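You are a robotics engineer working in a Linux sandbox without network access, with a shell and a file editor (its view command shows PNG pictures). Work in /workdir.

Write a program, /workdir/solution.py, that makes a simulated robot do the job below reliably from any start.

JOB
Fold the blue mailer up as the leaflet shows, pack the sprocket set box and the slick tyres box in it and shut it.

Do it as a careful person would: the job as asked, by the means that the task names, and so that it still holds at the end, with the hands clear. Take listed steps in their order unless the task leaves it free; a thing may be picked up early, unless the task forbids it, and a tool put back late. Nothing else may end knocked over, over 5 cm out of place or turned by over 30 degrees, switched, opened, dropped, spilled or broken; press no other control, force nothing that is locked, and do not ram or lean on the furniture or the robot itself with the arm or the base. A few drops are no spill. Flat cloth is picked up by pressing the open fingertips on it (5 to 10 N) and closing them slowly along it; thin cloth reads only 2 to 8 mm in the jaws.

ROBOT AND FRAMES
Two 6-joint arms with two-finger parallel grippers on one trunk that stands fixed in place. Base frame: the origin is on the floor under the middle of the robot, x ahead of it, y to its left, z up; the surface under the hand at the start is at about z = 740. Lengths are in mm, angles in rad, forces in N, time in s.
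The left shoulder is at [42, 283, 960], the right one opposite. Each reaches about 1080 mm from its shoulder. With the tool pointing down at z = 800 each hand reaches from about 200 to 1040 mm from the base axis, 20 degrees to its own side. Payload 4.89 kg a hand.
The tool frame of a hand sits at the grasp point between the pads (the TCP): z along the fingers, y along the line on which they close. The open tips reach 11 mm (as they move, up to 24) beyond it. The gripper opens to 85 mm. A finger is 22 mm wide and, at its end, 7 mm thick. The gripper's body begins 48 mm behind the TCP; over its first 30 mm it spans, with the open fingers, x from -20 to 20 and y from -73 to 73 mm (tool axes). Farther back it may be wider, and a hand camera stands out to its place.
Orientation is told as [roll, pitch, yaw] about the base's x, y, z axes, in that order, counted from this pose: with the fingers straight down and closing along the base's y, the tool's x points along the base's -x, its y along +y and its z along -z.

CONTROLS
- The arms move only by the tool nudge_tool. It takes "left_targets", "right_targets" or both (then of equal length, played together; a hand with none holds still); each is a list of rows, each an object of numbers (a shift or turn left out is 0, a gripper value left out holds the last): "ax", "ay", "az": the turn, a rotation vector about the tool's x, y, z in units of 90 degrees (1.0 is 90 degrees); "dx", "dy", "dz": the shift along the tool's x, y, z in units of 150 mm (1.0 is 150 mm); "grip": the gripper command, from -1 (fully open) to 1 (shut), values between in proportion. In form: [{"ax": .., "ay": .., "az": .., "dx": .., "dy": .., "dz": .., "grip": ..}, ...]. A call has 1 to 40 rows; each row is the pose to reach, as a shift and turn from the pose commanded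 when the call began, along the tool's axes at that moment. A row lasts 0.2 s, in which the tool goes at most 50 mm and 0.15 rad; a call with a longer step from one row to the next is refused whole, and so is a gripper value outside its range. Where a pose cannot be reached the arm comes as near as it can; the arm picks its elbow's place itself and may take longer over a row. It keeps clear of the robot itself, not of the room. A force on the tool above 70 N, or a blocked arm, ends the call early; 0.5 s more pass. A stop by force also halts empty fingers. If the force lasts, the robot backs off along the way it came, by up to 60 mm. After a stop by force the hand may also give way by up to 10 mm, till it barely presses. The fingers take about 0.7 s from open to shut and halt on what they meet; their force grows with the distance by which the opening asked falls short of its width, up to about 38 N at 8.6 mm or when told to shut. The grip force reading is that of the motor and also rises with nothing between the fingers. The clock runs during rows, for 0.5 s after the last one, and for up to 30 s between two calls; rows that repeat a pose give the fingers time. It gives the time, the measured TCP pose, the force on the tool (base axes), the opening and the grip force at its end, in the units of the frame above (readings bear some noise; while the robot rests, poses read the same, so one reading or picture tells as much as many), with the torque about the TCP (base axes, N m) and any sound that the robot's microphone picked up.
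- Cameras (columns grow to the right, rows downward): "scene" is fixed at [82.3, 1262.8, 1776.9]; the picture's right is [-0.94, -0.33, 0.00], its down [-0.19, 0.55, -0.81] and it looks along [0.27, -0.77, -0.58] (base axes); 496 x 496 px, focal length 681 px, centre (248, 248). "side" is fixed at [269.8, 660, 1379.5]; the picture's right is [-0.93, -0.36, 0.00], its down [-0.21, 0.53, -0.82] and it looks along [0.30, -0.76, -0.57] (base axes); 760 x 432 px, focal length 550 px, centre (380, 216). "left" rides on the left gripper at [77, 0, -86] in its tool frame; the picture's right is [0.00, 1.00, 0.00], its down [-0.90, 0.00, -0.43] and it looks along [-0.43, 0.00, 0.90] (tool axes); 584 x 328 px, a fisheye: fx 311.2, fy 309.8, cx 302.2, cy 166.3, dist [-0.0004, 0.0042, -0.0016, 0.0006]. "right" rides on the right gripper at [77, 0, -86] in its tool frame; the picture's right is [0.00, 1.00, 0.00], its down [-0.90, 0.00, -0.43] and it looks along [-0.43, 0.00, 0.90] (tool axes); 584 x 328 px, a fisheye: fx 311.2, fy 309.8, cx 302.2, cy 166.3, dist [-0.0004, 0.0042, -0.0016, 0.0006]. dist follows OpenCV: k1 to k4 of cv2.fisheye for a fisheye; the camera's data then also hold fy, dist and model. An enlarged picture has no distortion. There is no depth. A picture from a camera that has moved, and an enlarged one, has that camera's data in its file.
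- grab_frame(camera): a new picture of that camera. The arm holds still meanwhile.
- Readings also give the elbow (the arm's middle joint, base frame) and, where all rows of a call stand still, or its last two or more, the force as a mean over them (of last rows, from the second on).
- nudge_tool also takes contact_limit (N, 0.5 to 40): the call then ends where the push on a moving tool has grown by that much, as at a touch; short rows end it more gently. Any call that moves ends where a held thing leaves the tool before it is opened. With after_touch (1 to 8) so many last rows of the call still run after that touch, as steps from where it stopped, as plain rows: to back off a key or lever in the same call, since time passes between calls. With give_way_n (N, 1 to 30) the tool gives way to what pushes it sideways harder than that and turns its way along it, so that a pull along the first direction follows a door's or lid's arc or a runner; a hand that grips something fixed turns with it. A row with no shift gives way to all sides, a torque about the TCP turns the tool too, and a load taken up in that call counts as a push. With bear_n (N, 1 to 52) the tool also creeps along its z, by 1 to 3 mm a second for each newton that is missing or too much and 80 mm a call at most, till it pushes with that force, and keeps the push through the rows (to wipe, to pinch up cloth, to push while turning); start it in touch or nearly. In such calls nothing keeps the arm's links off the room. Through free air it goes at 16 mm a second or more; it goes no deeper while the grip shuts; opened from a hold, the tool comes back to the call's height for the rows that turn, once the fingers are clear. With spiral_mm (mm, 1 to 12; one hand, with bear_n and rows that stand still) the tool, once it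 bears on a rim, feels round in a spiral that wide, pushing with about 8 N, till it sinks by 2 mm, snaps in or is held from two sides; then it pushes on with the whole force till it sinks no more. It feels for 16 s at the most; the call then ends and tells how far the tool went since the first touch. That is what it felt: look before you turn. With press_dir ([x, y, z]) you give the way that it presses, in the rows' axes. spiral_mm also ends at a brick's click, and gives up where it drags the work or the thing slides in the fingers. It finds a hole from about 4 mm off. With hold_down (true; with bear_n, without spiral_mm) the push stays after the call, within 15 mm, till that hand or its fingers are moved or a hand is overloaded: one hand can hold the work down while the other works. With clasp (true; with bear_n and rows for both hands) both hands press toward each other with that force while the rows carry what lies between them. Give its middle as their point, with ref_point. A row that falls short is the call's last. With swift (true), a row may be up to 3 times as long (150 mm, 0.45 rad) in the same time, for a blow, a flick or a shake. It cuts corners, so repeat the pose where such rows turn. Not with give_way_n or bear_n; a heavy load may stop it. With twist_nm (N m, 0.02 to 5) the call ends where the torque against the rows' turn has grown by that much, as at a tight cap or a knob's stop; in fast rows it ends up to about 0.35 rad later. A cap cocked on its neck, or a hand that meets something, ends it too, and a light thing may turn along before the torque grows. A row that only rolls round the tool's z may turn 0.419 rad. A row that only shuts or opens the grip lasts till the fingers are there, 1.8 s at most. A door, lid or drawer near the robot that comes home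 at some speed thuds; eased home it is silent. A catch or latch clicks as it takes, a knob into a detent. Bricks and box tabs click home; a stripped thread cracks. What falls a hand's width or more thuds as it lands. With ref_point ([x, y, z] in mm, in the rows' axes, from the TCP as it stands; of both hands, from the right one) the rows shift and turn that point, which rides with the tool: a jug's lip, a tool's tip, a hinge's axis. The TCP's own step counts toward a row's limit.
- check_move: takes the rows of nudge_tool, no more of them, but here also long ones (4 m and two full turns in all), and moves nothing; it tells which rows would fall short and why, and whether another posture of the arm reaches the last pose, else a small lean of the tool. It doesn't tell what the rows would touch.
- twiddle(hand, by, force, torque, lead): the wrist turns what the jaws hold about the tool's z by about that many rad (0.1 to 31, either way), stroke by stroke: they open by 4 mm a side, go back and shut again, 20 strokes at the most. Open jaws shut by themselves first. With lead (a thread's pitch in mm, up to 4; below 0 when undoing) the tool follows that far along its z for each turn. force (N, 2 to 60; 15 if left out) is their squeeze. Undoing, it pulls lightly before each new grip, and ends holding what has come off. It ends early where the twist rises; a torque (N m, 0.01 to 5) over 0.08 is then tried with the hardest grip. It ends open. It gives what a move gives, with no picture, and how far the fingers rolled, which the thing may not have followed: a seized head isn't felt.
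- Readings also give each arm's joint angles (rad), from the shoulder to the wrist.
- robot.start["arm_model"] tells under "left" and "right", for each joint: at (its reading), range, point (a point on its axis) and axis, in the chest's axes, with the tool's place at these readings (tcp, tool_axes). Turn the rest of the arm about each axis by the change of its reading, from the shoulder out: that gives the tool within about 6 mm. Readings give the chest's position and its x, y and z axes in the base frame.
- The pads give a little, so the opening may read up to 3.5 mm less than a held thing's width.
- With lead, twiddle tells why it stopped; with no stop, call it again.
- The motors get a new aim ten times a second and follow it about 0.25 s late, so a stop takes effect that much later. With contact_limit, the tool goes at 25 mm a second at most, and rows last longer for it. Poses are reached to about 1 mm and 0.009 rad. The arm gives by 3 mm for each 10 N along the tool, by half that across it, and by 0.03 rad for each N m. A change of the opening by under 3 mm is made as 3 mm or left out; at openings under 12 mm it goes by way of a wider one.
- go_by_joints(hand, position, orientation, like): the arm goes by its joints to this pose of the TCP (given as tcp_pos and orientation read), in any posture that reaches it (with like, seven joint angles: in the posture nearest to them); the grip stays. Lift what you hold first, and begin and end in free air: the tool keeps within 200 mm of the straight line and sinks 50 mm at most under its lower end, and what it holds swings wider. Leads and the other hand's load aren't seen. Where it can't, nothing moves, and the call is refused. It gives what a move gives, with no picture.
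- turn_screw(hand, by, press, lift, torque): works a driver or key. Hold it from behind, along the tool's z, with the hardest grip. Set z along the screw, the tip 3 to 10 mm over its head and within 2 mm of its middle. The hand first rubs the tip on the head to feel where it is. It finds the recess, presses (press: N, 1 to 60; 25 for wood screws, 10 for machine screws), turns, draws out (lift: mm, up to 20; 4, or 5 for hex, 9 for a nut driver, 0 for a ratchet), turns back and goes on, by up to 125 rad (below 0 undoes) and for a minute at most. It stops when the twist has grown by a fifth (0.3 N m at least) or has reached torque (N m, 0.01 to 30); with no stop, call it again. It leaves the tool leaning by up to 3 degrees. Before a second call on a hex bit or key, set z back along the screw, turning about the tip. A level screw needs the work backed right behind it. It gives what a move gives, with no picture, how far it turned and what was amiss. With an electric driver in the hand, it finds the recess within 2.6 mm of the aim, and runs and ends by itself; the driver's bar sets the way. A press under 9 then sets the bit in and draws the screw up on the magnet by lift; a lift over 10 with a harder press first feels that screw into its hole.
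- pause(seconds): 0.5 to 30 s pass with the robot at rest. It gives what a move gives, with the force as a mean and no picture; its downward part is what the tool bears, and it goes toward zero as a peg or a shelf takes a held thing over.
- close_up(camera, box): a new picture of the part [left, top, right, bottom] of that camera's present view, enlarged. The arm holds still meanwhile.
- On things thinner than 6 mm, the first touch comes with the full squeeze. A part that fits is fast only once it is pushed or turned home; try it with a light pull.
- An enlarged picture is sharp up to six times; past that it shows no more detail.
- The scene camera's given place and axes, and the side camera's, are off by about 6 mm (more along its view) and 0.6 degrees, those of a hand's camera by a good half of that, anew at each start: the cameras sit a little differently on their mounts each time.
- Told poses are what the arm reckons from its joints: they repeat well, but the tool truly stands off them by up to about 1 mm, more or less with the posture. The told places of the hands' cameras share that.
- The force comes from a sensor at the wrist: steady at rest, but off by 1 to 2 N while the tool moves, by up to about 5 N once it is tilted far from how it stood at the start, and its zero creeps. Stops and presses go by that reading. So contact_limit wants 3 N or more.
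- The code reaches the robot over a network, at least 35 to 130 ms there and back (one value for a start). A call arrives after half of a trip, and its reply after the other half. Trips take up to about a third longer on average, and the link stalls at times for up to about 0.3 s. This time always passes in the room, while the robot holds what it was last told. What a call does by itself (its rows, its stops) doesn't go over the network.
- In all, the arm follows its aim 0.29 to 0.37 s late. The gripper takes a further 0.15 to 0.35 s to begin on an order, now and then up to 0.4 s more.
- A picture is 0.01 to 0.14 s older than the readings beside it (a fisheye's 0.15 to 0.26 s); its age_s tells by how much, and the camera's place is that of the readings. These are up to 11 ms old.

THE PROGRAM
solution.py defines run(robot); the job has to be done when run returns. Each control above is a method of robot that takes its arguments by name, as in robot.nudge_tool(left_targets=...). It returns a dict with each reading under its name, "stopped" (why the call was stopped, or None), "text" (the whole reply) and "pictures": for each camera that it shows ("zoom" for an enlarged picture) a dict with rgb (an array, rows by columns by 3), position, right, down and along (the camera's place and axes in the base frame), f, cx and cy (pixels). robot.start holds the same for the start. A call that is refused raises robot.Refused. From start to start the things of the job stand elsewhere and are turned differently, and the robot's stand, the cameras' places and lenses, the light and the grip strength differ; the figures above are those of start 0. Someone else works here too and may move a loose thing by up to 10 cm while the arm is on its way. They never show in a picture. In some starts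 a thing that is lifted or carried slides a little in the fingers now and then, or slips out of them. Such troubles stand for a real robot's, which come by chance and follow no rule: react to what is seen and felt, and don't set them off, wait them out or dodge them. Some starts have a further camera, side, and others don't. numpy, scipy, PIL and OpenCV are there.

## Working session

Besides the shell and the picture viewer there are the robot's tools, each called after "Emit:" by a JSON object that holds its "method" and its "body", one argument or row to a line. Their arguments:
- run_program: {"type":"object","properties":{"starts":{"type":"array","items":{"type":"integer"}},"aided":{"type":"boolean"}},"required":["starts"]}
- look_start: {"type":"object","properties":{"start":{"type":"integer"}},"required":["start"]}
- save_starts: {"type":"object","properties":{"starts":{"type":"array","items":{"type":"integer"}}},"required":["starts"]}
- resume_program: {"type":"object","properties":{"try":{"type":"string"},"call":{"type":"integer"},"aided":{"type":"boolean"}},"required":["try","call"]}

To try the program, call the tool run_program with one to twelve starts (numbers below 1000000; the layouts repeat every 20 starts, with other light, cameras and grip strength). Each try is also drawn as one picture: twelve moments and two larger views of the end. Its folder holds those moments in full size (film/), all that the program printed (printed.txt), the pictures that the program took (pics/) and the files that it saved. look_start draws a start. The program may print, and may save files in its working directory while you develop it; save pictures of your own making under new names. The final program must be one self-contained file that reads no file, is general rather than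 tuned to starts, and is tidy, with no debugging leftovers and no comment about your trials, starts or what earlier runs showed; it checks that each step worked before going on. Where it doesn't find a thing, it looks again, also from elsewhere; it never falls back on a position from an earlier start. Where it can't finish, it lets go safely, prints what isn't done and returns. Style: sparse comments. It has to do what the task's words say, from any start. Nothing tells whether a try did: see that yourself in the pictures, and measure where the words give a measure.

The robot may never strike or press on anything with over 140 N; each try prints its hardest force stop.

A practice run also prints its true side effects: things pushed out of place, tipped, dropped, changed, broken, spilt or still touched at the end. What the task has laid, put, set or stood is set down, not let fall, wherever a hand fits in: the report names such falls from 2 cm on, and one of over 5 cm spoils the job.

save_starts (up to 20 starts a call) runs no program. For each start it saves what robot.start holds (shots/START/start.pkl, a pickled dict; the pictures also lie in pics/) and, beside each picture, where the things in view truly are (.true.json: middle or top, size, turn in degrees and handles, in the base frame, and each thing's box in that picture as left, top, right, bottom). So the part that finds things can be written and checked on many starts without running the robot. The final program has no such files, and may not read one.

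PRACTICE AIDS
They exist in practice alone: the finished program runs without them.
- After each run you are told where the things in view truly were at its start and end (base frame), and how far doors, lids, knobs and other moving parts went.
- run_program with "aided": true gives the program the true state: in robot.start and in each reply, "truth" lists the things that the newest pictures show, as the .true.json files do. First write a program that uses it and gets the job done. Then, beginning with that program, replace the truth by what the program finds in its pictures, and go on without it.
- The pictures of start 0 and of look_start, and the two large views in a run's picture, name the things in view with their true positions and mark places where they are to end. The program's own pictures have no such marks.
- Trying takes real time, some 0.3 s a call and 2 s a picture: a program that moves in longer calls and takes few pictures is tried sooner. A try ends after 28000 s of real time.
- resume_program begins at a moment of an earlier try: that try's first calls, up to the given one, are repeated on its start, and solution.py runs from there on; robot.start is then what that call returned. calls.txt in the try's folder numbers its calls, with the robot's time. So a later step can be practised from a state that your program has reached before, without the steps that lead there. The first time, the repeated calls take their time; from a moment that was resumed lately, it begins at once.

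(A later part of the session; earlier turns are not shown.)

```bash
cd /workdir && ls dev && mkdir -p dev/v038 && cp dev/a_bot.py dev/b_see.py dev/c_fold.py dev/d_finish.py dev/f_job.py dev/z_dbg.py dev/b.sh dev/v038/ && cat dev/b.sh && wc -l dev/*.py solution.py && cat dev/z_dbg.py
```

```text
a_bot.py
a_bot_032.py
b.sh
b_see.py
brief.py
brief.sh
c_fold.py
c_fold_032.py
d_finish.py
d_finish_032.py
e1.py
e2.py
e3.py
e4.py
e5.py
e6.py
e7.py
f_job.py
fake.py
geo.py
hist.py
last.sh
lib0.py
lib1.py
mk.sh
raw.py
rs.sh
s1.py
sheet.py
stat.sh
sub.py
v033
v036
z_dbg.py
#!/bin/bash
# dev/b.sh [final] : build solution.py with or without the debug hooks
cd /workdir; SRC="dev/a_bot.py dev/b_see.py dev/c_fold.py dev/d_finish.py dev/f_job.py"
if [ "$1" = final ]; then cat $SRC | sed -E '/^\s*(rep|seen|boxerr)\(/d; s/; (rep|seen|boxerr)\(.*$//' > solution.py
else cat $SRC dev/z_dbg.py "$@" > solution.py; fi
python3 -m py_compile solution.py && echo built; date
   204 dev/a_bot.py
   178 dev/a_bot_032.py
   211 dev/b_see.py
    23 dev/brief.py
   256 dev/c_fold.py
   234 dev/c_fold_032.py
   142 dev/d_finish.py
    81 dev/d_finish_032.py
    16 dev/e1.py
    42 dev/e2.py
     7 dev/e3.py
     9 dev/e4.py
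    16 dev/e5.py
    23 dev/e6.py
    20 dev/e7.py
   228 dev/f_job.py
   101 dev/fake.py
   105 dev/geo.py
    10 dev/hist.py
   103 dev/lib0.py
    65 dev/lib1.py
    14 dev/raw.py
    38 dev/s1.py
    13 dev/sheet.py
     4 dev/sub.py
    48 dev/z_dbg.py
  1089 solution.py
  3280 total


import time, builtins, pickle
np.set_printoptions(precision=1, suppress=True, linewidth=200)
LOG = open('log.txt', 'w'); TRUTH = {}; NC = [0]; QUIET = [False]; LAST = {}; RESUME = None
def print(*a):
    if QUIET[0]: return
    LOG.write(' '.join(' '.join(str(x) for x in a).replace('[ ', '[').replace('[ ', '[').split()) + '\n'); LOG.flush()
def upd(r):
    for t in r.get('truth', []) or []: TRUTH[t['name'].replace('blue mailer ', '')] = t
ab = lambda k: ''.join(w[0] for w in k.split()).upper()
def ang():
    ks = ['front wall', 'back wall', 'lid', 'tuck flap'] + [a + ' ' + b for a in ('left', 'right') for b in ('front ear', 'back ear', 'outer wall', 'wall top', 'inner wall', 'lid wing')]
    o = []
    for k in ks:
        if k in TRUTH and abs(TRUTH[k]['now'] - LAST.get(k, 0)) > 1.4: o.append(f"{ab(k)}{TRUTH[k]['now']:.0f}"); LAST[k] = TRUTH[k]['now']
    return ' '.join(o)
def rep(a, tag, *hs):
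    m = TRUTH.get('blue mailer'); t = f"{tag} #{NC[0]} t{a.read['time_s']:.0f}"
    for h in hs: t += f" {h[0].upper()}{a.at(h)} F{a.force(h).round().astype(int)}" + (f" g{a.gap(h):.1f}" if a.gap(h) > 1 else '')
    if m: t += f" M{((np.array(m['centre']) - a.origin) @ a.axes).round().astype(int)} {(m['yaw'] - a.pose[2] + 180) % 360 - 180:.0f} {m['tilt']} " + ang()
    print(t)
def seen(a, fits, best):
    area, share, pose, angles = fits[best]; m = TRUTH.get('blue mailer')
    t = f"  see {best} {area:.0f} {share:.2f} {[round(f[0] - area) for f in fits if f is not fits[best]] or ''} {pose}"
    if m: t += f" err{vec(*(pose[:2] - m['centre'][:2]), (pose[2] - m['yaw'] + 180) % 360 - 180)}"
    print(t, *[f"{ab(k)}{angles[k]:.0f}" + (f"/{TRUTH[k]['now']:.0f}" if k in TRUTH else '') for k in ('front wall', 'back wall', 'lid', 'tuck flap') if k in angles])
def boxerr(a, name):
    p, m = a.boxes[name], TRUTH.get(name)
    print('  box', p, f"err{vec(*(p[:2] - m['centre'][:2]), (p[2] - m['yaw'] + 90) % 180 - 90)}" if m else '')
class Proxy:
    def __init__(s, robot):
        s.r, s.old, s.n = robot, [], 0
        if RESUME:
            with open(f'/workdir/runs/{RESUME[0]}/replies.pkl', 'rb') as f: s.old = [pickle.load(f) for _ in range(RESUME[1] + 1)]
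        s.start = s.old[0] if s.old else robot.start; s.Refused = robot.Refused
        s.f = open('replies.pkl', 'wb'); pickle.dump(s.start, s.f); upd(s.start)
    def __getattr__(s, name):
        def f(**k):
            s.n += 1; NC[0] = s.n; QUIET[0] = s.n < len(s.old) - 1
            r = s.old[s.n] if s.n < len(s.old) else getattr(s.r, name)(**k)
            pickle.dump(r, s.f); s.f.flush(); upd(r)
            x = [l for l in r['text'].split('\n') if not l.startswith(('stops so far', 'time_s', 'left_', 'right_', 'chest', 'left joints', 'right joints')) and 'as much as was asked' not in l and l.strip()]
            if x and name not in ('close_up', 'grab_frame'): print('   !', s.n, str(x)[:90])
            return r
        return f
_run = run
def run(robot): _run(Proxy(robot))
```

```bash
cd /workdir && cat dev/a_bot.py dev/f_job.py
```

```text
import re
import numpy as np
import cv2
from scipy.spatial import cKDTree
from scipy.spatial.transform import Rotation

U, V, W = np.eye(3)
HANDS = ('left', 'right')
TABLE_Z = 740.0
TIP = 24.0          # shut fingertips beyond the TCP
BOXES = {'sprocket set box': ('yellow', (78, 50, 18)), 'slick tyres box': ('white', (84, 46, 18))}


class Trouble(Exception):
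    pass


def vec(*a):
    return np.array(a, float)


def unit(v):
    return np.asarray(v, float) / np.linalg.norm(v)


def rot(axis, deg):
    return Rotation.from_rotvec(unit(axis) * np.radians(deg)).as_matrix()


def cs(deg):
    return np.cos(np.radians(deg)), np.sin(np.radians(deg))


def hand(s):
    """The hand on side s of the mailer: 1 is the right, -1 the left."""
    return HANDS[int(s > 0)]


def grip(gap):
    return 1 - gap / 42.5


def short(gap):
    """How much the fingertips draw back at this opening."""
    return TIP + 33.1 - np.sqrt(57.5 ** 2 - (gap / 2 - 5.65) ** 2)


def aim(az, tilt, cam=-V):
    """Tool axes of a hand that leans by tilt toward azimuth az, its camera toward cam."""
    (ca, sa), (ct, st) = cs(az), cs(tilt)
    z = -vec(ca * st, sa * st, ct)
    x = unit(cam - z * (z @ cam))
    return np.c_[x, np.cross(z, x), z]


def corner(R, n, gap=0):
    """From the fingertip corner that meets a face with normal n to the tip point."""
    side = np.clip(n @ R / .15, -1, 1)
    return R @ vec(11 * side[0], (7.3 + gap / 2) * side[1], short(gap))


class Arms:
    """Moves the fingertips in a work frame that lies on the table."""

    def __init__(self, robot):
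        self.robot, self.read = robot, robot.start
        self.cmd = {h: self.measured(h) for h in HANDS}
        self.grip = {h: float(np.clip(grip(self.read[h + '_finger_gap']), -1, 1)) for h in HANDS}
        self.pressing, self.clicks = set(), 0
        self.set_frame((0, 0, 0))

    def set_frame(self, pose):
        self.pose = np.array(pose, float)
        self.origin, self.axes = vec(pose[0], pose[1], TABLE_Z), rot(W, pose[2])

    def measured(self, h):
        R = Rotation.from_euler('xyz', self.read[h + '_orientation']).as_matrix() @ np.diag([-1., 1., -1.])
        return np.array(self.read[h + '_tcp_pos'], float), R

    def local(self, p, R):
        return (p + R[:, 2] * TIP - self.origin) @ self.axes, self.axes.T @ R

    def at(self, h):
        return self.local(*self.measured(h))[0]

    def aimed(self, h):
        return self.local(*self.cmd[h])

    def force(self, h):
        return np.array(self.read[h + '_ft_force']) @ self.axes

    def gap(self, h):
        return self.read[h + '_finger_gap']

    def call(self, name, **args):
        try:
            reply = getattr(self.robot, name)(**args)
        except self.robot.Refused as refusal:
            raise Trouble(str(refusal))
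        if 'left_tcp_pos' in reply:
            self.read = reply
        self.clicks += 'click' in reply['text']
        return reply

    def pause(self, seconds):
        self.call('pause', seconds=seconds)

    def rows(self, ways, step, turn):
        """Way points (tip, axes, grip; None keeps the last) cut into rows."""
        now = {h: self.aimed(h) + (self.grip[h],) for h in ways}
        rows = {h: [] for h in ways}
        for k in range(max(map(len, ways.values()))):
            legs, n = {}, 1
            for h, way in ways.items():
                point = way[min(k, len(way) - 1)]
                to = [old if new is None else new for old, new in zip(now[h], tuple(point) + (None, None))]
                spin = Rotation.from_matrix(now[h][1].T @ to[1]).as_rotvec()
                n = max(n, np.linalg.norm(to[0] - now[h][0]) / step, np.linalg.norm(spin) / turn)
                legs[h] = to, spin
            n = int(np.ceil(n - 1e-6))
            for h, (to, spin) in legs.items():
                p, R, g = now[h]
                for f in np.arange(1, n + 1) / n:
                    rows[h].append((p + (to[0] - p) * f, R @ Rotation.from_rotvec(spin * f).as_matrix(), g + (to[2] - g) * f))
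                now[h] = to
        return rows

    def move(self, ways, step=40, turn=.13, dwell=0, carrying=False, **options):
        """Plays the ways of one or both hands; True if it ended at a touch that was asked for."""
        rows = {h: r + r[-1:] * round(dwell / .2) for h, r in self.rows(ways, step, turn).items()}
        while any(rows.values()):
            args, ends = {}, {}
            for h in rows:
                p0, R0 = self.cmd[h]
                args[h + '_targets'] = []
                for tip, R, g in rows[h][:40]:
                    R = self.axes @ R
                    p = self.origin + self.axes @ tip - R[:, 2] * TIP
                    shift, spin = (p - p0) @ R0 / 150, Rotation.from_matrix(R0.T @ R).as_rotvec() / (np.pi / 2)
                    args[h + '_targets'].append(dict(zip(('dx', 'dy', 'dz', 'ax', 'ay', 'az', 'grip'),
                                                         map(float, (*shift, *spin, np.clip(g, -1, 1))))))
                    ends[h] = p, R
            reply = self.call('nudge_tool', **args, **options)
            stop, fell_short = reply['stopped'], 'out of reach' in reply['text']
            row = re.search(r'stopped in row (\d+)', reply['text'])
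            done = int(row.group(1)) if stop and row else 40
            idle = {h: [self.aimed(h)] for h in HANDS if h not in rows and h not in self.pressing}
            for h in rows:
                self.grip[h] = rows[h][:done][-1][2]
                self.cmd[h] = ends[h]
                self.pressing.discard(h)
                if 'bear_n' in options:
                    self.cmd[h] = self.measured(h)[0] - .3 * np.array(reply[h + '_ft_force']), ends[h][1]
            if stop or fell_short:
                self.cmd.update({h: self.measured(h) for h in HANDS if h not in self.pressing})
            if fell_short:
                raise Trouble('a pose is out of reach')
            if stop and 'held thing' in stop and not carrying:
                rest = {h: r[done - 1:] for h, r in rows.items()}
                rows = self.rows(rest if options else {**idle, **rest}, max(step, 45), .14)
                continue
            if stop and 'as much as was asked' in stop:
                return True
            if stop:
                raise Trouble(stop)
            rows = {h: r[40:] for h, r in rows.items()}
        return False

    def go(self, h, *way, **options):
        return self.move({h: way}, **options)

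    def touch_down(self, h, p, R, gap=0, top=0., above=9):
        """Lowers the fingertips onto a level surface at about z = top; gives the error of that height."""
        o = corner(R, W, gap)
        tip = vec(p[0], p[1], top + o[2]) + R[:, 2] * short(gap) * vec(1, 1, 0)
        self.go(h, (tip + W * above, R, grip(gap)))
        if not self.go(h, (tip - W * 7,), step=4, contact_limit=4):
            raise Trouble('felt nothing under the fingers')
        rep(self, f'touch{self.at(h)[2] - tip[2]:.1f}')
        return self.at(h)[2] - tip[2]

    def press(self, h, p, R, gap=0, newton=36, top=3., above=9):
        self.touch_down(h, p, R, gap, top, above)
        self.go(h, (None,), dwell=.6, bear_n=newton, hold_down=True, press_dir=list(-W @ R))
        self.pressing.add(h)

    def lift_off(self, h, height=35):
        self.cmd[h] = self.measured(h)[0] - .3 * np.array(self.read[h + '_ft_force']), self.cmd[h][1]
        self.go(h, (self.aimed(h)[0] + W * height,), step=18)

    def let_go(self):
        """Sets down and lets go of what the hands hold, and draws them back and up."""
        for h in sorted(HANDS, key=lambda h: h in self.pressing):
            try:
                tip, R = self.local(*self.measured(h))
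                if self.gap(h) > 1.5 and self.grip[h] > grip(self.gap(h) - 1.5):
                    self.go(h, (tip, R), (vec(tip[0], tip[1], -5),), step=5, contact_limit=4)
                    tip = self.at(h)
                    self.go(h, (tip + W,), (None, None, grip(min(85, self.gap(h) + 18))), dwell=.6)
                if tip[2] < 240:
                    back = tip - R[:, 2] * 85
                    self.go(h, (back, R), (vec(back[0], back[1], max(back[2], 240)),), step=20)
            except Trouble as trouble:
                print(f'The {h} hand could not draw back: {trouble}')


class Unfinished(Exception):
    pass


def first(fit):
    return fit[0]


def watch_pose(s, turned):
    R = aim(90 - 90 * s, 10, s * U) if turned else aim(90 - s * 62, 31)
    return vec(s * 265, 0, 370) + R @ vec(-77, 0, 86 + TIP), R, -1


def room(points):
    """How far these points (u, v) keep off the place that the blank and the hands need."""
    u, v = np.abs(points[:, 0]), points[:, 1]
    return min(np.maximum(u - half, np.abs(v - middle) - deep).min()
               for half, middle, deep in ((290, 0, 22), (226, 25, 95), (216, 100, 170)))


class Job(Arms):
    """Keeps track of the mailer and the boxes; the work frame is the mailer's: u to its right, v toward its lid."""

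    def __init__(self, robot):
        super().__init__(robot)
        self.mounts = {h: np.zeros(6) for h in HANDS}
        self.state, self.angles = dict.fromkeys(PANELS, 0), dict.fromkeys(PANELS, 0)
        self.boxes, self.shots, self.locked = {}, {}, set()

    def pictures(self, *hands):
        return {h: self.call('grab_frame', camera=h)['pictures'][h] for h in hands}

    def views(self, pictures, middle):
        return [View(picture, self.mounts[h], middle) for h, picture in pictures.items()]

    def watch(self, place, turned=False):
        """Takes both hands up to where their cameras overlook a place, and takes their pictures."""
        pose = self.pose
        self.set_frame((np.clip(place[0], 360, 660), np.clip(place[1], -200, 200), -90))
        try:
            self.move({hand(s): [watch_pose(s, turned)] for s in (-1, 1)}, step=46, turn=.14, dwell=.4)
        finally:
            self.set_frame(pose)
        self.shots = self.pictures(*HANDS)
        return self.shots

    def adopt(self, pose):
        self.set_frame((pose[0], pose[1], (pose[2] + 270) % 360 - 270))

    def locate(self, states):
        """Finds the mailer and gives the number of the state that it is in; a later one must fit clearly better."""
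        shifts, place = [(120, 0), (-100, 0), (0, 170), (0, -170)], self.pose
        for _ in range(7):
            views = self.views(self.watch(place), place)
            fits = [fit_mailer(views, place, {**self.state, **state}) for state in states]
            if max(fits, key=first)[1] > .1:
                fits = [max(fit, fit_mailer(views, place, {**self.state, **state}, 280, range(-180, 180, 8)), key=first)
                        for fit, state in zip(fits, states)]
            best = int(np.argmax([fit[0] - 250 * (n > 0) for n, fit in enumerate(fits)]))
            area, wrong, pose, angles = fits[best]; seen(self, fits, best)
            if area > 15000 and wrong < .3:
                self.adopt(pose)
                self.state.update(states[best])
                self.angles = angles
                if np.linalg.norm((pose - place)[:2]) < 70:
                    return best
                place = self.pose
            elif shifts:
                place = self.pose + vec(*shifts.pop(0), 0)
        raise Unfinished('the mailer is not to be seen')

    def glance(self, hands):
        area, wrong, pose, _ = fit_mailer(self.views(self.pictures(*hands), self.pose), self.pose, self.angles); seen(self, [(area, wrong, pose, _)], 0)
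        return pose if area > 6000 and wrong < .25 else self.pose

    def confirm(self, *hands):
        if np.abs(self.glance(hands) - self.pose).max() > 8:
            raise Trouble('the mailer has been moved')

    def refresh(self, h):
        pose = self.glance([h])
        if np.abs(pose - self.pose).max() > 8:
            self.adopt(pose)

    def calibrate(self):
        """Finds the flat blank, and from four views of it how the hand cameras truly sit on their mounts."""
        self.set_frame((520, 0, -90))
        for _ in range(4):
            self.locate([{}])
            pictures = [self.shots, self.watch(self.pose, True)]
            views = [view for shots in pictures for view in self.views(shots, self.pose)]
            fits = [fit_mailer(pair, self.pose, {}) for pair in (views[:2], views[2:])]
            if np.abs(fits[0][2] - fits[1][2]).max() < 14:
                x = settle(views, lambda x: (x[:3], {}, [x[3:9], x[9:]] * 2), [*self.pose, *[0] * 12],
                           [50, 50, 20, *[3.5, 3.5, 3.5, .35, .35, .35] * 2], (14, 10, 7, 5, 4, 3, 3, 3))
                self.adopt(x[:3])
                self.mounts, self.shots = dict(zip(HANDS, (x[3:9], x[9:]))), pictures[0]; seen(self, [(0, 0, x[:3], {})], 0); rep(self, f'mounts{x[3:]}')
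                return
        raise Unfinished('the mailer does not lie still')

    def beside(self, pose, toward=V):
        """A box's middle and its long direction in the work frame."""
        along = rot(W, pose[2] - self.pose[2]) @ U
        return (vec(pose[0], pose[1], TABLE_Z) - self.origin) @ self.axes, along * (1 if along @ toward > 0 else -1)

    def footprint(self, name):
        """Points all over a box, in the base frame."""
        pose, size = self.boxes[name], BOXES[name][1]
        grid = np.mgrid[-.5:.5:7j, -.5:.5:5j].reshape(2, -1).T * size[:2]
        return np.pad(grid, ((0, 0), (0, 1))) @ rot(W, pose[2]).T + vec(pose[0], pose[1], TABLE_Z)

    def holds(self, pose):
        return bool((np.abs(self.beside(pose)[0][:2]) < (70, 48)).all())

    def sight_box(self, name, tray=False):
        """Looks for a box in the last pictures: on the table and, once that is folded, in the tray."""
        fits = []
        for h, picture in self.shots.items():
            for y in (-260, 260):
                place = vec(self.pose[0] + 40, self.pose[1] + y, 0)
                fits.append(fit_box(self.views({h: picture}, place), name, place, 290))
            if tray:
                fits += [fit_box(self.views({h: picture}, self.pose), name, self.pose, 60, floor) for floor in (3, 21)]
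        score, pose = max(fits, key=first); rep(self, f'{name}{[round(f[0], 2) for f in fits]}')
        if score > .64:
            self.boxes[name] = pose; boxerr(self, name)
        return score > .64

    def find_box(self, name, tray=False):
        for shift in ((130, 0), (-100, 0), (0, 180), (0, -180), (240, 0), None):
            if self.sight_box(name, tray):
                break
            if shift is None:
                raise Unfinished(f'the {name} is not to be seen')
            self.watch(self.pose[:2] + shift)
        if shift != (130, 0):
            self.watch(self.pose)

    def expect_gap(self, h, width, what):
        if not max(1.5, width - 4.5) < self.gap(h) < width + 3.5:
            raise Trouble(f'the {h} hand does not hold the {what} as it should')

    def plan(self):
        """Where the blank is to be folded: square to the robot, in easy reach and clear of the boxes."""
        points = np.vstack([self.footprint(name) for name in BOXES])
        x0 = np.clip(self.pose[0], 420, 650)
        spots = [(x, y) for x in np.arange(max(400, x0 - 70), x0 - 19, 5) for y in range(-130, 131, 5) if abs(y) < 1.3 * (x - 378)]
        return vec(*max(spots, key=lambda p: min(25, room(np.c_[p[1] - points[:, 1], points[:, 0] - p[0]]))
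                        - .03 * abs(p[1]) + .03 * p[0]), -90)

    def step(self, what, work, states=({},), done=None, before=None):
        """Does the work till a look shows the mailer in the first of the states, or till done() holds."""
        for _ in range(4):
            if before:
                before(self)
            rep(self, '== ' + what)
            try:
                work()
            except Trouble as trouble:
                print(f'{what}: {trouble}')
                self.let_go()
            state = self.locate(states)
            if done() if done else state == 0:
                self.state.update(states[0])
                return
        raise Unfinished(f'{what} did not work')


def make_room(a):
    for name in BOXES:
        def is_clear():
            a.sight_box(name)
            return room((a.footprint(name) - a.origin) @ a.axes) > -10
        if not is_clear():
            a.step(f'Moving the {name} aside', lambda: move_aside(a, name), done=is_clear)


def fold_tray(a):
    for name in BOXES:
        a.find_box(name)
    goal, s = a.plan(), -1 if a.pose[2] > -90 else 1; rep(a, f'goal{goal}')
    front = [{'front wall': angle, 'left front ear': ear, 'right front ear': ear} for angle, ear in ((87, -18), (55, 0), (24, 0), (0, 0))]
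    a.step('Folding the front wall', lambda: front_wall(a), front, lambda: a.angles['front wall'] > 75)
    a.step('Turning the blank', lambda: square_up(a, s, goal), done=lambda: (np.abs(a.pose - goal) < (20, 20, 7)).all())
    back = [{'back wall': angle, 'base': tipped} for angle, tipped in ((76, 0), (48, 0), (28, 28), (0, 0))]
    a.step('Folding the back wall', lambda: back_wall(a, s), back, lambda: a.angles['back wall'] > 60, make_room)
    for k in (s, -s):
        states = [{hand(k) + ' front ear': f, hand(k) + ' back ear': b} for f in (90, -10) for b in (90, 0)]
        a.step(f'Folding the {hand(k)} ears', lambda: ears(a, k), states, before=make_room)
    for k in (-s, s):
        parts = [hand(k) + part for part in (' outer wall', ' wall top', ' inner wall')]
        states = [dict(zip(parts, angles)) for angles in ((90, 92, 88), (52, 45, 50), (45, 0, 0), (0, 0, 0))]
        states[0].update({'front wall': 89, 'back wall': 88})
        a.step(f'Rolling the {hand(k)} side wall', lambda: side_wall(a, k), states,
               lambda: k in a.locked and a.angles[parts[0]] == 90, make_room)
    return s


def pack_boxes(a):
    for name, k in zip(BOXES, (1, -1)):
        def is_packed():
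            a.find_box(name, True)
            return a.holds(a.boxes[name])
        if not is_packed():
            a.step(f'Packing the {name}', lambda: pack(a, name, k), done=is_packed)


def close_lid(a, s):
    states = [{hand(-s) + ' wing': wing, 'tuck flap': flap} for wing in (93, 0) for flap in (61, 0)]
    a.step(f'Folding the {hand(-s)} wing and the tuck flap', lambda: wing_and_flap(a, -s), states)
    a.step(f'Folding the {hand(s)} wing', lambda: last_wing(a, s), [{hand(s) + ' wing': wing} for wing in (92, 0)])
    states = [{'lid': lid, 'tuck flap': flap} for lid, flap in ((91, 88), (72, 100), (50, 62), (20, 62), (0, 62))]
    a.step('Shutting the lid', lambda: shut(a, s), states, lambda: a.angles['lid'] > 82)


def run(robot):
    a = Job(robot)
    try:
        a.calibrate()
        s = fold_tray(a)
        pack_boxes(a)
        close_lid(a, s)
        print('The mailer is folded, packed and shut.')
    except (Trouble, Unfinished) as reason:
        a.let_go()
        print(f'The job is not done: {reason}.')
```

```bash
cd /workdir && cat dev/c_fold.py dev/d_finish.py
```

```text
def lean(s, tilt):
    return aim(90 - 90 * s, tilt)


def astride(s, tilt):
    """Leaning to side s with the jaws closing along v and the camera above."""
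    return aim(90 - 90 * s, tilt, -s * U)


def on_panel(hinge, out, angle, radius, R, clear=0):
    """Way point with the shut fingertips on the outer face of a panel that is raised by angle."""
    c, s = cs(angle)
    n = out * s - W * c
    return hinge + (out * c + W * s) * radius + n * (1.5 + clear) + corner(R, n), R, 1


def holding_side(a):
    """The side to which a hand leans most easily, as the blank lies."""
    turned = a.pose[2] + 90
    if abs(turned) > 75:
        return -int(np.sign(turned))
    return min((-1, 1), key=lambda s: abs(np.linalg.norm((a.origin + a.axes[:, 0] * 255 * s)[:2] - (60, -420 * s)) - 500))


def front_wall(a):
    """One hand holds the base down; the other lifts the wall by friction on its edge and folds it far over."""
    s, raised = holding_side(a), a.angles['front wall']
    hold, h, R = hand(s), hand(-s), lean(s, 0)
    leaning = aim(90 - 90 * s, 48, V if abs(a.pose[2] + 90) > 90 else -V)

    def at(angle, radius, u=52, sink=0):
        c, t = cs(angle)
        return vec(s * u, -62.5 - radius * c - 1.5 * t, floor + 1.5 + radius * t - 1.5 * c - sink), R
    a.go(h, (vec(-s * 60, -150, 260), R, 1))
    a.move({hold: [(vec(s * 70, 28, 130), leaning, 1), (vec(s * 62, 28, 40),)], h: [(vec(0, -150, 140),), (vec(s * 52, -135, 40),)]})
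    a.confirm(*HANDS)
    a.press(hold, (s * 62, 28), leaning)
    floor = a.touch_down(h, (s * 52, -100), R, top=3) + .6 if raised < 12 else 0
    if raised < 12:
        a.go(h, (a.aimed(h)[0] + W * 6,), (at(0, 68)[0] + W * 8,), at(0, 68), step=12, dwell=.2)
        a.go(h, (None,), dwell=1.6, bear_n=13, press_dir=list(V @ R)); rep(a, 'bear', h, hold)
        radius = -62.5 - a.aimed(h)[0][1]
        if abs(radius - 58) > 7:
            raise Trouble("the front wall's edge is not where it was seen")
        a.go(h, *[at(d, radius - d * .02) for d in (1, 3, 6, 12, 24, 36, 48)], step=4, dwell=3); rep(a, 'a48', h)
        a.go(h, at(48, 74), at(26, 76, 45), step=15)
    a.go(h, at(24, 74, 40, 12), at(27, 62.5, 40, 12), at(45, 62.5, 35, 13), at(65, 62.5, 28, 14), at(90, 62.5, 15, 14),
         at(115, 52, -5), at(140, 53, -20), step=11)
    a.go(h, at(152, 53, -20, 4.5), step=4, dwell=5.4); rep(a, 'over', h, hold)
    a.go(h, at(140, 53, -20), at(115, 52, -20), at(90, 50, -20), at(65, 57, -20), (vec(-s * 20, -110, 110),), step=30)
    a.lift_off(hold, 110)
    a.go(h, (vec(-s * 130, -110, 170),))


def pinch_front(a, s, u, R):
    """The hand on side s pinches the front wall at u, with one fingertip on the base."""
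    h = hand(s)
    a.go(h, (vec(u + s * 40, -58, 150), R, grip(34)), (vec(u * 1.8, -58, 85),))
    a.confirm(hand(-s))
    a.go(h, (vec(u, -56, 40),), step=15)
    a.touch_down(h, (u, -52), R, 24, 3)
    a.go(h, (a.aimed(h)[0] + vec(0, .5, .5), None, 1), dwell=1); rep(a, 'pinch', h)
    a.expect_gap(h, 3, 'front wall')


def bear_down(a, h):
    a.go(h, (a.aimed(h)[0] - W * 2.5,))


def leave_front(a, s):
    h = hand(s)
    tip = a.aimed(h)[0]
    a.go(h, (tip + W * 3.5,), (None, None, grip(28)), dwell=.6)
    a.go(h, (tip + vec(0, -4, 10),), (tip + vec(0, -4, 95),), (vec(s * 190, -60, 120), lean(s, 20)))


def square_up(a, s, goal):
    """The hand on side -s carries the blank to the goal by its front wall."""
    h, start = hand(-s), a.pose
    lift = 40 if abs(goal[2] - start[2]) < 45 else 110
    pinch_front(a, -s, 0, astride(-s, 0))
    tip, R = a.aimed(h)

    def at(tilt, height, share):
        foot, tip_up, turn = -51.5 * V, rot(U, tilt), rot(W, (goal[2] - start[2]) * share)
        shift = (goal - start) * vec(1, 1, 0) @ a.axes * share
        return turn @ (tip_up @ (tip - foot) + foot) + shift + W * height, turn @ tip_up @ R
    way = [at(min(26, lift / 3), lift, share) for share in (0, .25, .5, .75, 1)]
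    a.go(h, at(8, 15, 0), *way, at(8, 15, 1), at(0, 0, 1), step=22, turn=.1, carrying=True)
    a.set_frame(goal); rep(a, 'down', h)
    leave_front(a, -s)


def crease_back(a, s):
    """Tips the base up while the back wall is held flat, so that the lid stands off the table."""
    h, hold, hinge = hand(-s), hand(s), vec(0, 51.5, 1.5)
    pinch_front(a, -s, 0, astride(-s, 0))
    tip, R = a.aimed(h)
    foot = vec(0, tip[1], 1.5)

    def at(angle):
        turn = rot(U, -angle * .42)
        return hinge + rot(U, -angle) @ (foot - hinge) + turn @ (tip - foot), turn @ R
    leaning = aim(90 - s * 80, 42, -s * U)
    a.go(hold, (vec(s * 150, 95, 120), leaning, 1), (vec(s * 62, 90, 40),))
    a.press(hold, (s * 58, 89), leaning, newton=32)
    a.go(h, *map(at, range(8, 65, 8)), step=15, dwell=4.6, carrying=True); rep(a, 'tipped', *HANDS)
    a.go(h, *map(at, (56, 48, 40, 34)), step=20, carrying=True)
    a.lift_off(hold, 40)
    a.go(hold, (vec(s * 170, 110, 110),), (vec(s * 220, 200, 80), aim(90 - s * 82, 50)))
    a.go(h, *map(at, (24, 16, 8, 0)), step=20, carrying=True); rep(a, 'flat', h)


def back_wall(a, s):
    """The hand on side s gets under the lid and folds the back wall far over; the other holds a side wall down."""
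    h, hold, R = hand(s), hand(-s), astride(-s, 45)

    def at(angle, radius, u, az, tilt, clear=0):
        return on_panel(vec(s * u, 51.5, 1.5), V, angle, radius, aim(90 - s * (90 - az), tilt), clear)

    def go_under():
        a.go(h, (vec(s * 220, 200, 80), aim(90 - s * 82, 50), 1), (vec(s * 110, 226, 15),), (vec(s * 56, 226, 15),),
             at(31, 178, 53, 6, 57, 7), step=25); rep(a, 'under', h)

    def hold_down(above):
        a.go(hold, (vec(-s * 155, 0, 41 + above), R, grip(76)))
        a.press(hold, (-s * 148, 0), R, 76, above=above); rep(a, 'held', hold)
    if a.angles['back wall'] < 14:
        crease_back(a, s)
        go_under()
        leave_front(a, -s)
        hold_down(9)
    else:
        hold_down(60)
        go_under()
    a.go(h, at(40, 175, 55, 10, 62, 6), at(52, 165, 56, 22, 68, 2), step=22); rep(a, 'a52', h)
    a.go(h, at(57, 130, 58, 30, 68), at(64, 100, 58, 34, 66), step=18); rep(a, 'a64', h)
    a.go(h, at(76, 85, 58, 34, 60), step=18); rep(a, 'a76', h)
    a.go(h, at(90, 76, 58, 30, 54), step=18); rep(a, 'a90', *HANDS)
    a.go(h, at(108, 66, 58, 20, 46), at(125, 58, 55, 8, 40), at(153, 54, 52, 0, 36), step=10)
    a.pause(5); rep(a, 'over', *HANDS)
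    a.go(h, at(125, 58, 55, 8, 40), at(105, 66, 58, 20, 46), at(86, 76, 64, 28, 54), at(68, 80, 70, 30, 62),
         (vec(s * 150, 105, 90), aim(90 - s * 75, 55)), (vec(s * 210, 60, 110), lean(s, 45)), step=25)
    a.lift_off(hold, 90)


def ear(a, s, k, wall):
    """Folds in the ear on side s of the front (k = -1) or back (k = 1) wall."""
    h = hand(s)
    R, z = (lean(s, 53), 21) if k > 0 else (lean(s, 20), 33)
    cw, sw = cs(wall)
    inward = vec(0, -k * sw, cw)

    def at(angle):
        c, t = cs(angle)
        n = s * U * t - inward * c
        p = vec(s * 80, k * (51.5 + z * cw), 0) + (s * U * c + inward * t) * 34 + n * 1.5 + corner(R, n)
        return (vec(p[0], p[1], z),)
    v = at(-50)[0][1]
    a.go(h, (vec(s * 165, v, 70), R, 1), (vec(s * 140, v, z + 4),), at(-50), step=35)
    a.go(h, *map(at, (-25, 0, 25, 50, 75, 100, 125, 145, 160)), step=12, dwell=4.4); rep(a, 'ear', *HANDS)
    a.go(h, at(130), at(100), at(75), (vec(s * 112, k * 12, z + 2),), (vec(s * 165, k * 12, 50),), step=25)


def ears(a, s):
    pinch_front(a, -s, -s * 20, aim(90 + 90 * s, 20, -s * U))
    bear_down(a, hand(-s))
    if a.angles[hand(s) + ' front ear'] < 80:
        ear(a, s, -1, 90)
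    if a.angles[hand(s) + ' back ear'] < 80:
        ear(a, s, 1, a.angles['back wall'])
    a.go(hand(s), (vec(s * 220, 0, 110),))
    leave_front(a, -s)


def lid_hold(s, wall, lid=0):
    """Pose of the hand that pinches the lid from side s."""
    crease = vec(0, 51.5, 1.5) + rot(U, wall) @ V * 63
    turn = rot(U, wall + lid - 90)
    return crease + turn @ vec(s * 54, 0, 57.5), turn @ astride(s, 50)


def take_lid(a, s, wall):
    h = hand(s)
    tip, R = lid_hold(s, wall)
    off = V * np.clip(lid_hold(s, a.angles['back wall'], a.angles['lid'])[0][1] - tip[1], -10, 36)
    a.go(h, (tip + off + vec(s * 95, 0, 65), R, -1))
    a.confirm(hand(-s))
    a.go(h, (tip + off,), step=25); rep(a, 'astride', h)
    a.go(h, (tip + off * .3, None, grip(16)), step=6, dwell=.6)
    a.go(h, (tip, None, 1), step=4, dwell=1); rep(a, 'lid', h)
    a.expect_gap(h, 3, 'lid')
    bear_down(a, h)


def leave_lid(a, s):
    h = hand(s)
    tip = a.aimed(h)[0]
    a.go(h, (tip + W * 2.5,), (tip + vec(0, 6, 2.5), None, grip(70)), dwell=.6)
    a.go(h, (tip + vec(s * 100, 6, 70),))


def outer_wall(a, s):
    """The hand that holds the lid tips the blank, so that the hand on side s gets under the side wall."""
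    h, hold, out = hand(s), hand(-s), s * U
    rest = a.aimed(hold)
    pivot, tip_up = -out * 213, rot(V, -s * 8)

    def at(angle, tilt, spin):
        c, t = cs(spin)
        return on_panel(vec(s * 83.2, 0, 1.5), out, angle, 108, aim(90 - s * 85, tilt, -V * t - out * c))
    R = at(0, 55, 0)[1]
    a.move({hold: [(tip_up @ (rest[0] - pivot) + pivot + W * 3, tip_up @ rest[1])], h: [(vec(s * 250, 0, 70), R, 1)]},
           step=25, carrying=True); rep(a, 'tip', hold)
    a.go(h, (vec(s * 240, 0, 14),), (vec(s * 196, 0, 14),), step=20)
    tip, upright = lid_hold(-s, 88.5, -5)
    a.go(hold, rest, (tip - W * 2.5, upright), step=8, turn=.05, carrying=True); rep(a, 'down', *HANDS)
    a.go(h, at(18, 55, 0), at(32, 55, 0), at(45, 48, 0), at(60, 36, 25), at(75, 22, 60), at(92, 8, 90), step=16); rep(a, 'a92', *HANDS)


def roll(a, s):
    """One finger rolls the inner wall over the ears, the jaws squeeze it home, and a push from above locks its tab."""
    h = hand(s)

    def over(inner, outer, z):
        gap = outer - inner
        return vec(s * (inner + outer) / 2, 0, z - short(gap)), lean(s, 0), grip(gap)
    a.go(h, over(94, 94, 112), over(90, 150, 112), step=8)
    a.go(h, over(70, 130, 112), over(52, 112, 98), step=10, dwell=1); rep(a, 'r45', h)
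    a.go(h, over(41, 101, 84), over(36, 96, 66), step=8, dwell=1); rep(a, 'r90', h)
    clicks, home = a.clicks, over(75, 85, 22)[0]
    for newton in (22, 30):
        a.go(h, over(35, 94, 56), over(37, 86.5, 46), over(40, 86, 30), step=7, dwell=2); rep(a, 'down', h)
        a.go(h, over(48, 86, 25), over(57, 86, 22), over(66, 86, 22), over(71, 85.5, 22), step=3); rep(a, 'g14', h)
        for z in (0, 3, 6):
            a.go(h, (home + W * z, None, 1), dwell=.6); rep(a, 'squeeze', h)
            if a.gap(h) < 12:
                break
        a.go(h, (None, None, grip(26)), dwell=.6); rep(a, 'open', h)
        a.go(h, (home + W * 60,), (vec(s * 78, 0, 80), None, 1), step=25)
        a.touch_down(h, (s * 78, 0), lean(s, 0), top=66)
        a.go(h, (None,), dwell=2, bear_n=newton); rep(a, 'seat', h)
        if a.clicks > clicks:
            a.locked.add(s)
            break
        a.go(h, over(78, 78, 90), over(36, 96, 85), step=15, dwell=.6)
    a.go(h, (a.at(h) + W * 30,), (vec(s * 200, -20, 150), lean(s, 15)))


def side_wall(a, s):
    take_lid(a, -s, 87)
    outer_wall(a, s)
    roll(a, s)
    leave_lid(a, -s)


def fold_wing(a, s):
    """One finger takes the wing round while the other comes to lie behind the lid."""
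    h, R = hand(s), astride(s, 56)

    def at(angle, gap=48):
        c, t = cs(angle)
        v = 54.5 - 36 * t + 1.5 * c + 7.3 * np.clip((95 - angle) / 20, 0, 1)
        return vec(s * (78 + 36 * c + 1.5 * t), v + gap / 2, 97) + R[:, 2] * short(gap), R, grip(gap)
    start = at(-20)
    a.go(h, (start[0] + vec(s * 70, 0, 45), R, start[2]), start)
    a.go(h, *map(at, (0, 25, 50, 75, 95, 120)), step=12)
    a.go(h, at(140, 30), at(152, 21), at(162, 14), step=5, dwell=4.4); rep(a, 'wing', *HANDS)
    a.go(h, at(140, 48), dwell=.4, step=8)
    a.go(h, at(115), at(90), at(65), (at(65)[0] + vec(s * 60, 0, 45),), step=20)


def bend_flap(a, s):
    h, R = hand(s), astride(s, 50)

    def at(angle):
        return on_panel(vec(s * 18, 55, 164), V, 90 + angle, 43, R)
    a.go(h, (vec(s * 150, 100, 200), R, 1), at(-35))
    a.go(h, *map(at, (-10, 15, 40, 65, 90, 110)), step=12, dwell=3.6); rep(a, 'flap', *HANDS)
    a.go(h, *map(at, (90, 65, 40)), (vec(s * 130, 20, 220),), step=25)


def wing_and_flap(a, s):
    take_lid(a, -s, 88.8)
    if a.angles[hand(s) + ' wing'] < 80:
        fold_wing(a, s)
    if a.angles['tuck flap'] < 45:
        bend_flap(a, s)
    leave_lid(a, -s)


def hold_side(a, s):
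    h, R = hand(s), astride(s, 28)
    a.go(h, (vec(s * 105, -5, 100), R, grip(44)))
    a.confirm(hand(-s))
    a.press(h, (s * 89.5, -5), R, 44, 22, 61); rep(a, 'side', h)


def last_wing(a, s):
    hold_side(a, -s)
    fold_wing(a, s)
    a.lift_off(hand(-s), 40)


def shut(a, s):
    """The jaws stand astride lid and flap, and hold the flap in till it is behind the front wall."""
    h, R, hinge, now = hand(s), astride(s, 30), vec(s * 12, 52, 64), a.angles['lid']

    def jaws(front, gap):
        return front + vec(0, gap / 2, 2.5) + R[:, 2] * short(gap), R, grip(gap)

    def on(angle, radius):
        return rot(U, angle) @ vec(0, 1.5, radius)

    def wedge(lid, flap, radius, least=0):
        lid = max(lid, min(now - 6, 46))
        front = hinge + rot(U, lid) @ W * 99.5 + on(lid + flap, radius)
        c, t = cs(lid)
        return jaws(front, max(least, hinge[1] - ((front - hinge)[2] * t - 1.5) / c - front[1]))

    def behind(lid):
        return jaws(hinge + on(lid, 48) - V * 72, 72)
    hold_side(a, -s)
    start = wedge(0, 40, 30, 44) if now < 65 else behind(55)
    a.go(h, (start[0] + vec(s * 100, 0, 30), R, start[2]), start)
    if now < 65:
        a.go(h, wedge(0, 70, 30, 44), wedge(2, 90, 30, 44), wedge(6, 108, 30, 40), wedge(15, 112, 30), wedge(28, 116, 30),
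             wedge(40, 121, 30), wedge(50, 122, 29), step=8); rep(a, 'l50', *HANDS)
        a.go(h, wedge(58, 116, 26), wedge(67, 108, 22), step=4); rep(a, 'l66', h)
    a.go(h, behind(68), dwell=.4, step=6)
    a.go(h, behind(78), behind(91), step=3, dwell=3); rep(a, 'l90', *HANDS)
    a.lift_off(h, 60)
    a.lift_off(hand(-s), 40)


def pick(a, name):
    """Grips a box across its width, after a look from close by; gives the side of the hand."""
    width = BOXES[name][1][1]
    s = 1 if a.beside(a.boxes[name])[0][0] > 0 else -1
    h, along = hand(s), V

    def grasp(height):
        nonlocal along
        centre, along = a.beside(a.boxes[name], along)
        R = aim(np.degrees(np.arctan2(-along[1], -along[0])), 5, -along)
        return centre - along * 11 + W * (height + 6 - short(width)), R, grip(width + 26)
    a.go(h, grasp(135))
    for _ in range(4):
        known = a.boxes[name]
        a.go(h, grasp(55), dwell=.4)
        score, pose = fit_box(a.views(a.pictures(h), known), name, known, 120); rep(a, f'box{score:.2f}', h)
        if score < .6:
            raise Trouble(f'the {name} is not where it was seen')
        a.boxes[name] = pose; boxerr(a, name)
        if np.abs(pose - known).max() < 8:
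            break
    a.go(h, grasp(24), step=20)
    if a.go(h, grasp(0), step=5, contact_limit=8):
        raise Trouble(f'the fingers met something beside the {name}')
    a.go(h, (None, None, grip(width - 9)), dwell=1); rep(a, 'grip', h)
    a.expect_gap(h, width, name)
    return s


def set_down(a, h, tip, width, highest=np.inf):
    """Lowers the held box till it touches, and lets it go there; False, still holding it, if it touches too high."""
    a.go(h, (tip - W * 5,), step=5, contact_limit=4, carrying=True); rep(a, 'set', h)
    if a.at(h)[2] > tip[2] + highest:
        return False
    a.go(h, (None, None, grip(width + 9)), dwell=.6)
    a.go(h, (tip + W * 95,), step=20)
    return True


def move_aside(a, name):
    s = pick(a, name)
    tip = a.aimed(hand(s))[0]
    spot = vec(s * max(330, abs(tip[0])), max(110, tip[1]), tip[2])
    a.go(hand(s), (tip + W * 15,), (spot + W * 15,), step=30, carrying=True)
    set_down(a, hand(s), spot, BOXES[name][1][1])


def pack(a, name, k):
    """Sets a box into side k of the mailer; the hand leans to the middle, so that it clears the side wall."""
    width = BOXES[name][1][1]
    s = pick(a, name)
    h, R, z, tilt = hand(s), aim(270, 5), 6 - short(width), rot(V, -k * 15)
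    tip, wait = a.aimed(h)[0], vec(s * 175, -8, z + 15)
    place = vec(k * (59 - width), 3, 3) + tilt @ vec(k * width / 2, -11, z)
    a.go(h, (tip + W * 15,), (wait, R), step=30, carrying=True)
    a.refresh(hand(-s))
    a.go(h, (vec(s * 165, -8, z + 78), R), (place + W * 74, tilt @ R), step=30, carrying=True); rep(a, 'over', h)
    a.expect_gap(h, width, name)
    if not set_down(a, h, place, width, 24):
        a.go(h, (place + W * 85,), (wait + W * 75, R), step=30, carrying=True)
        set_down(a, h, wait - W * 15, width)
```

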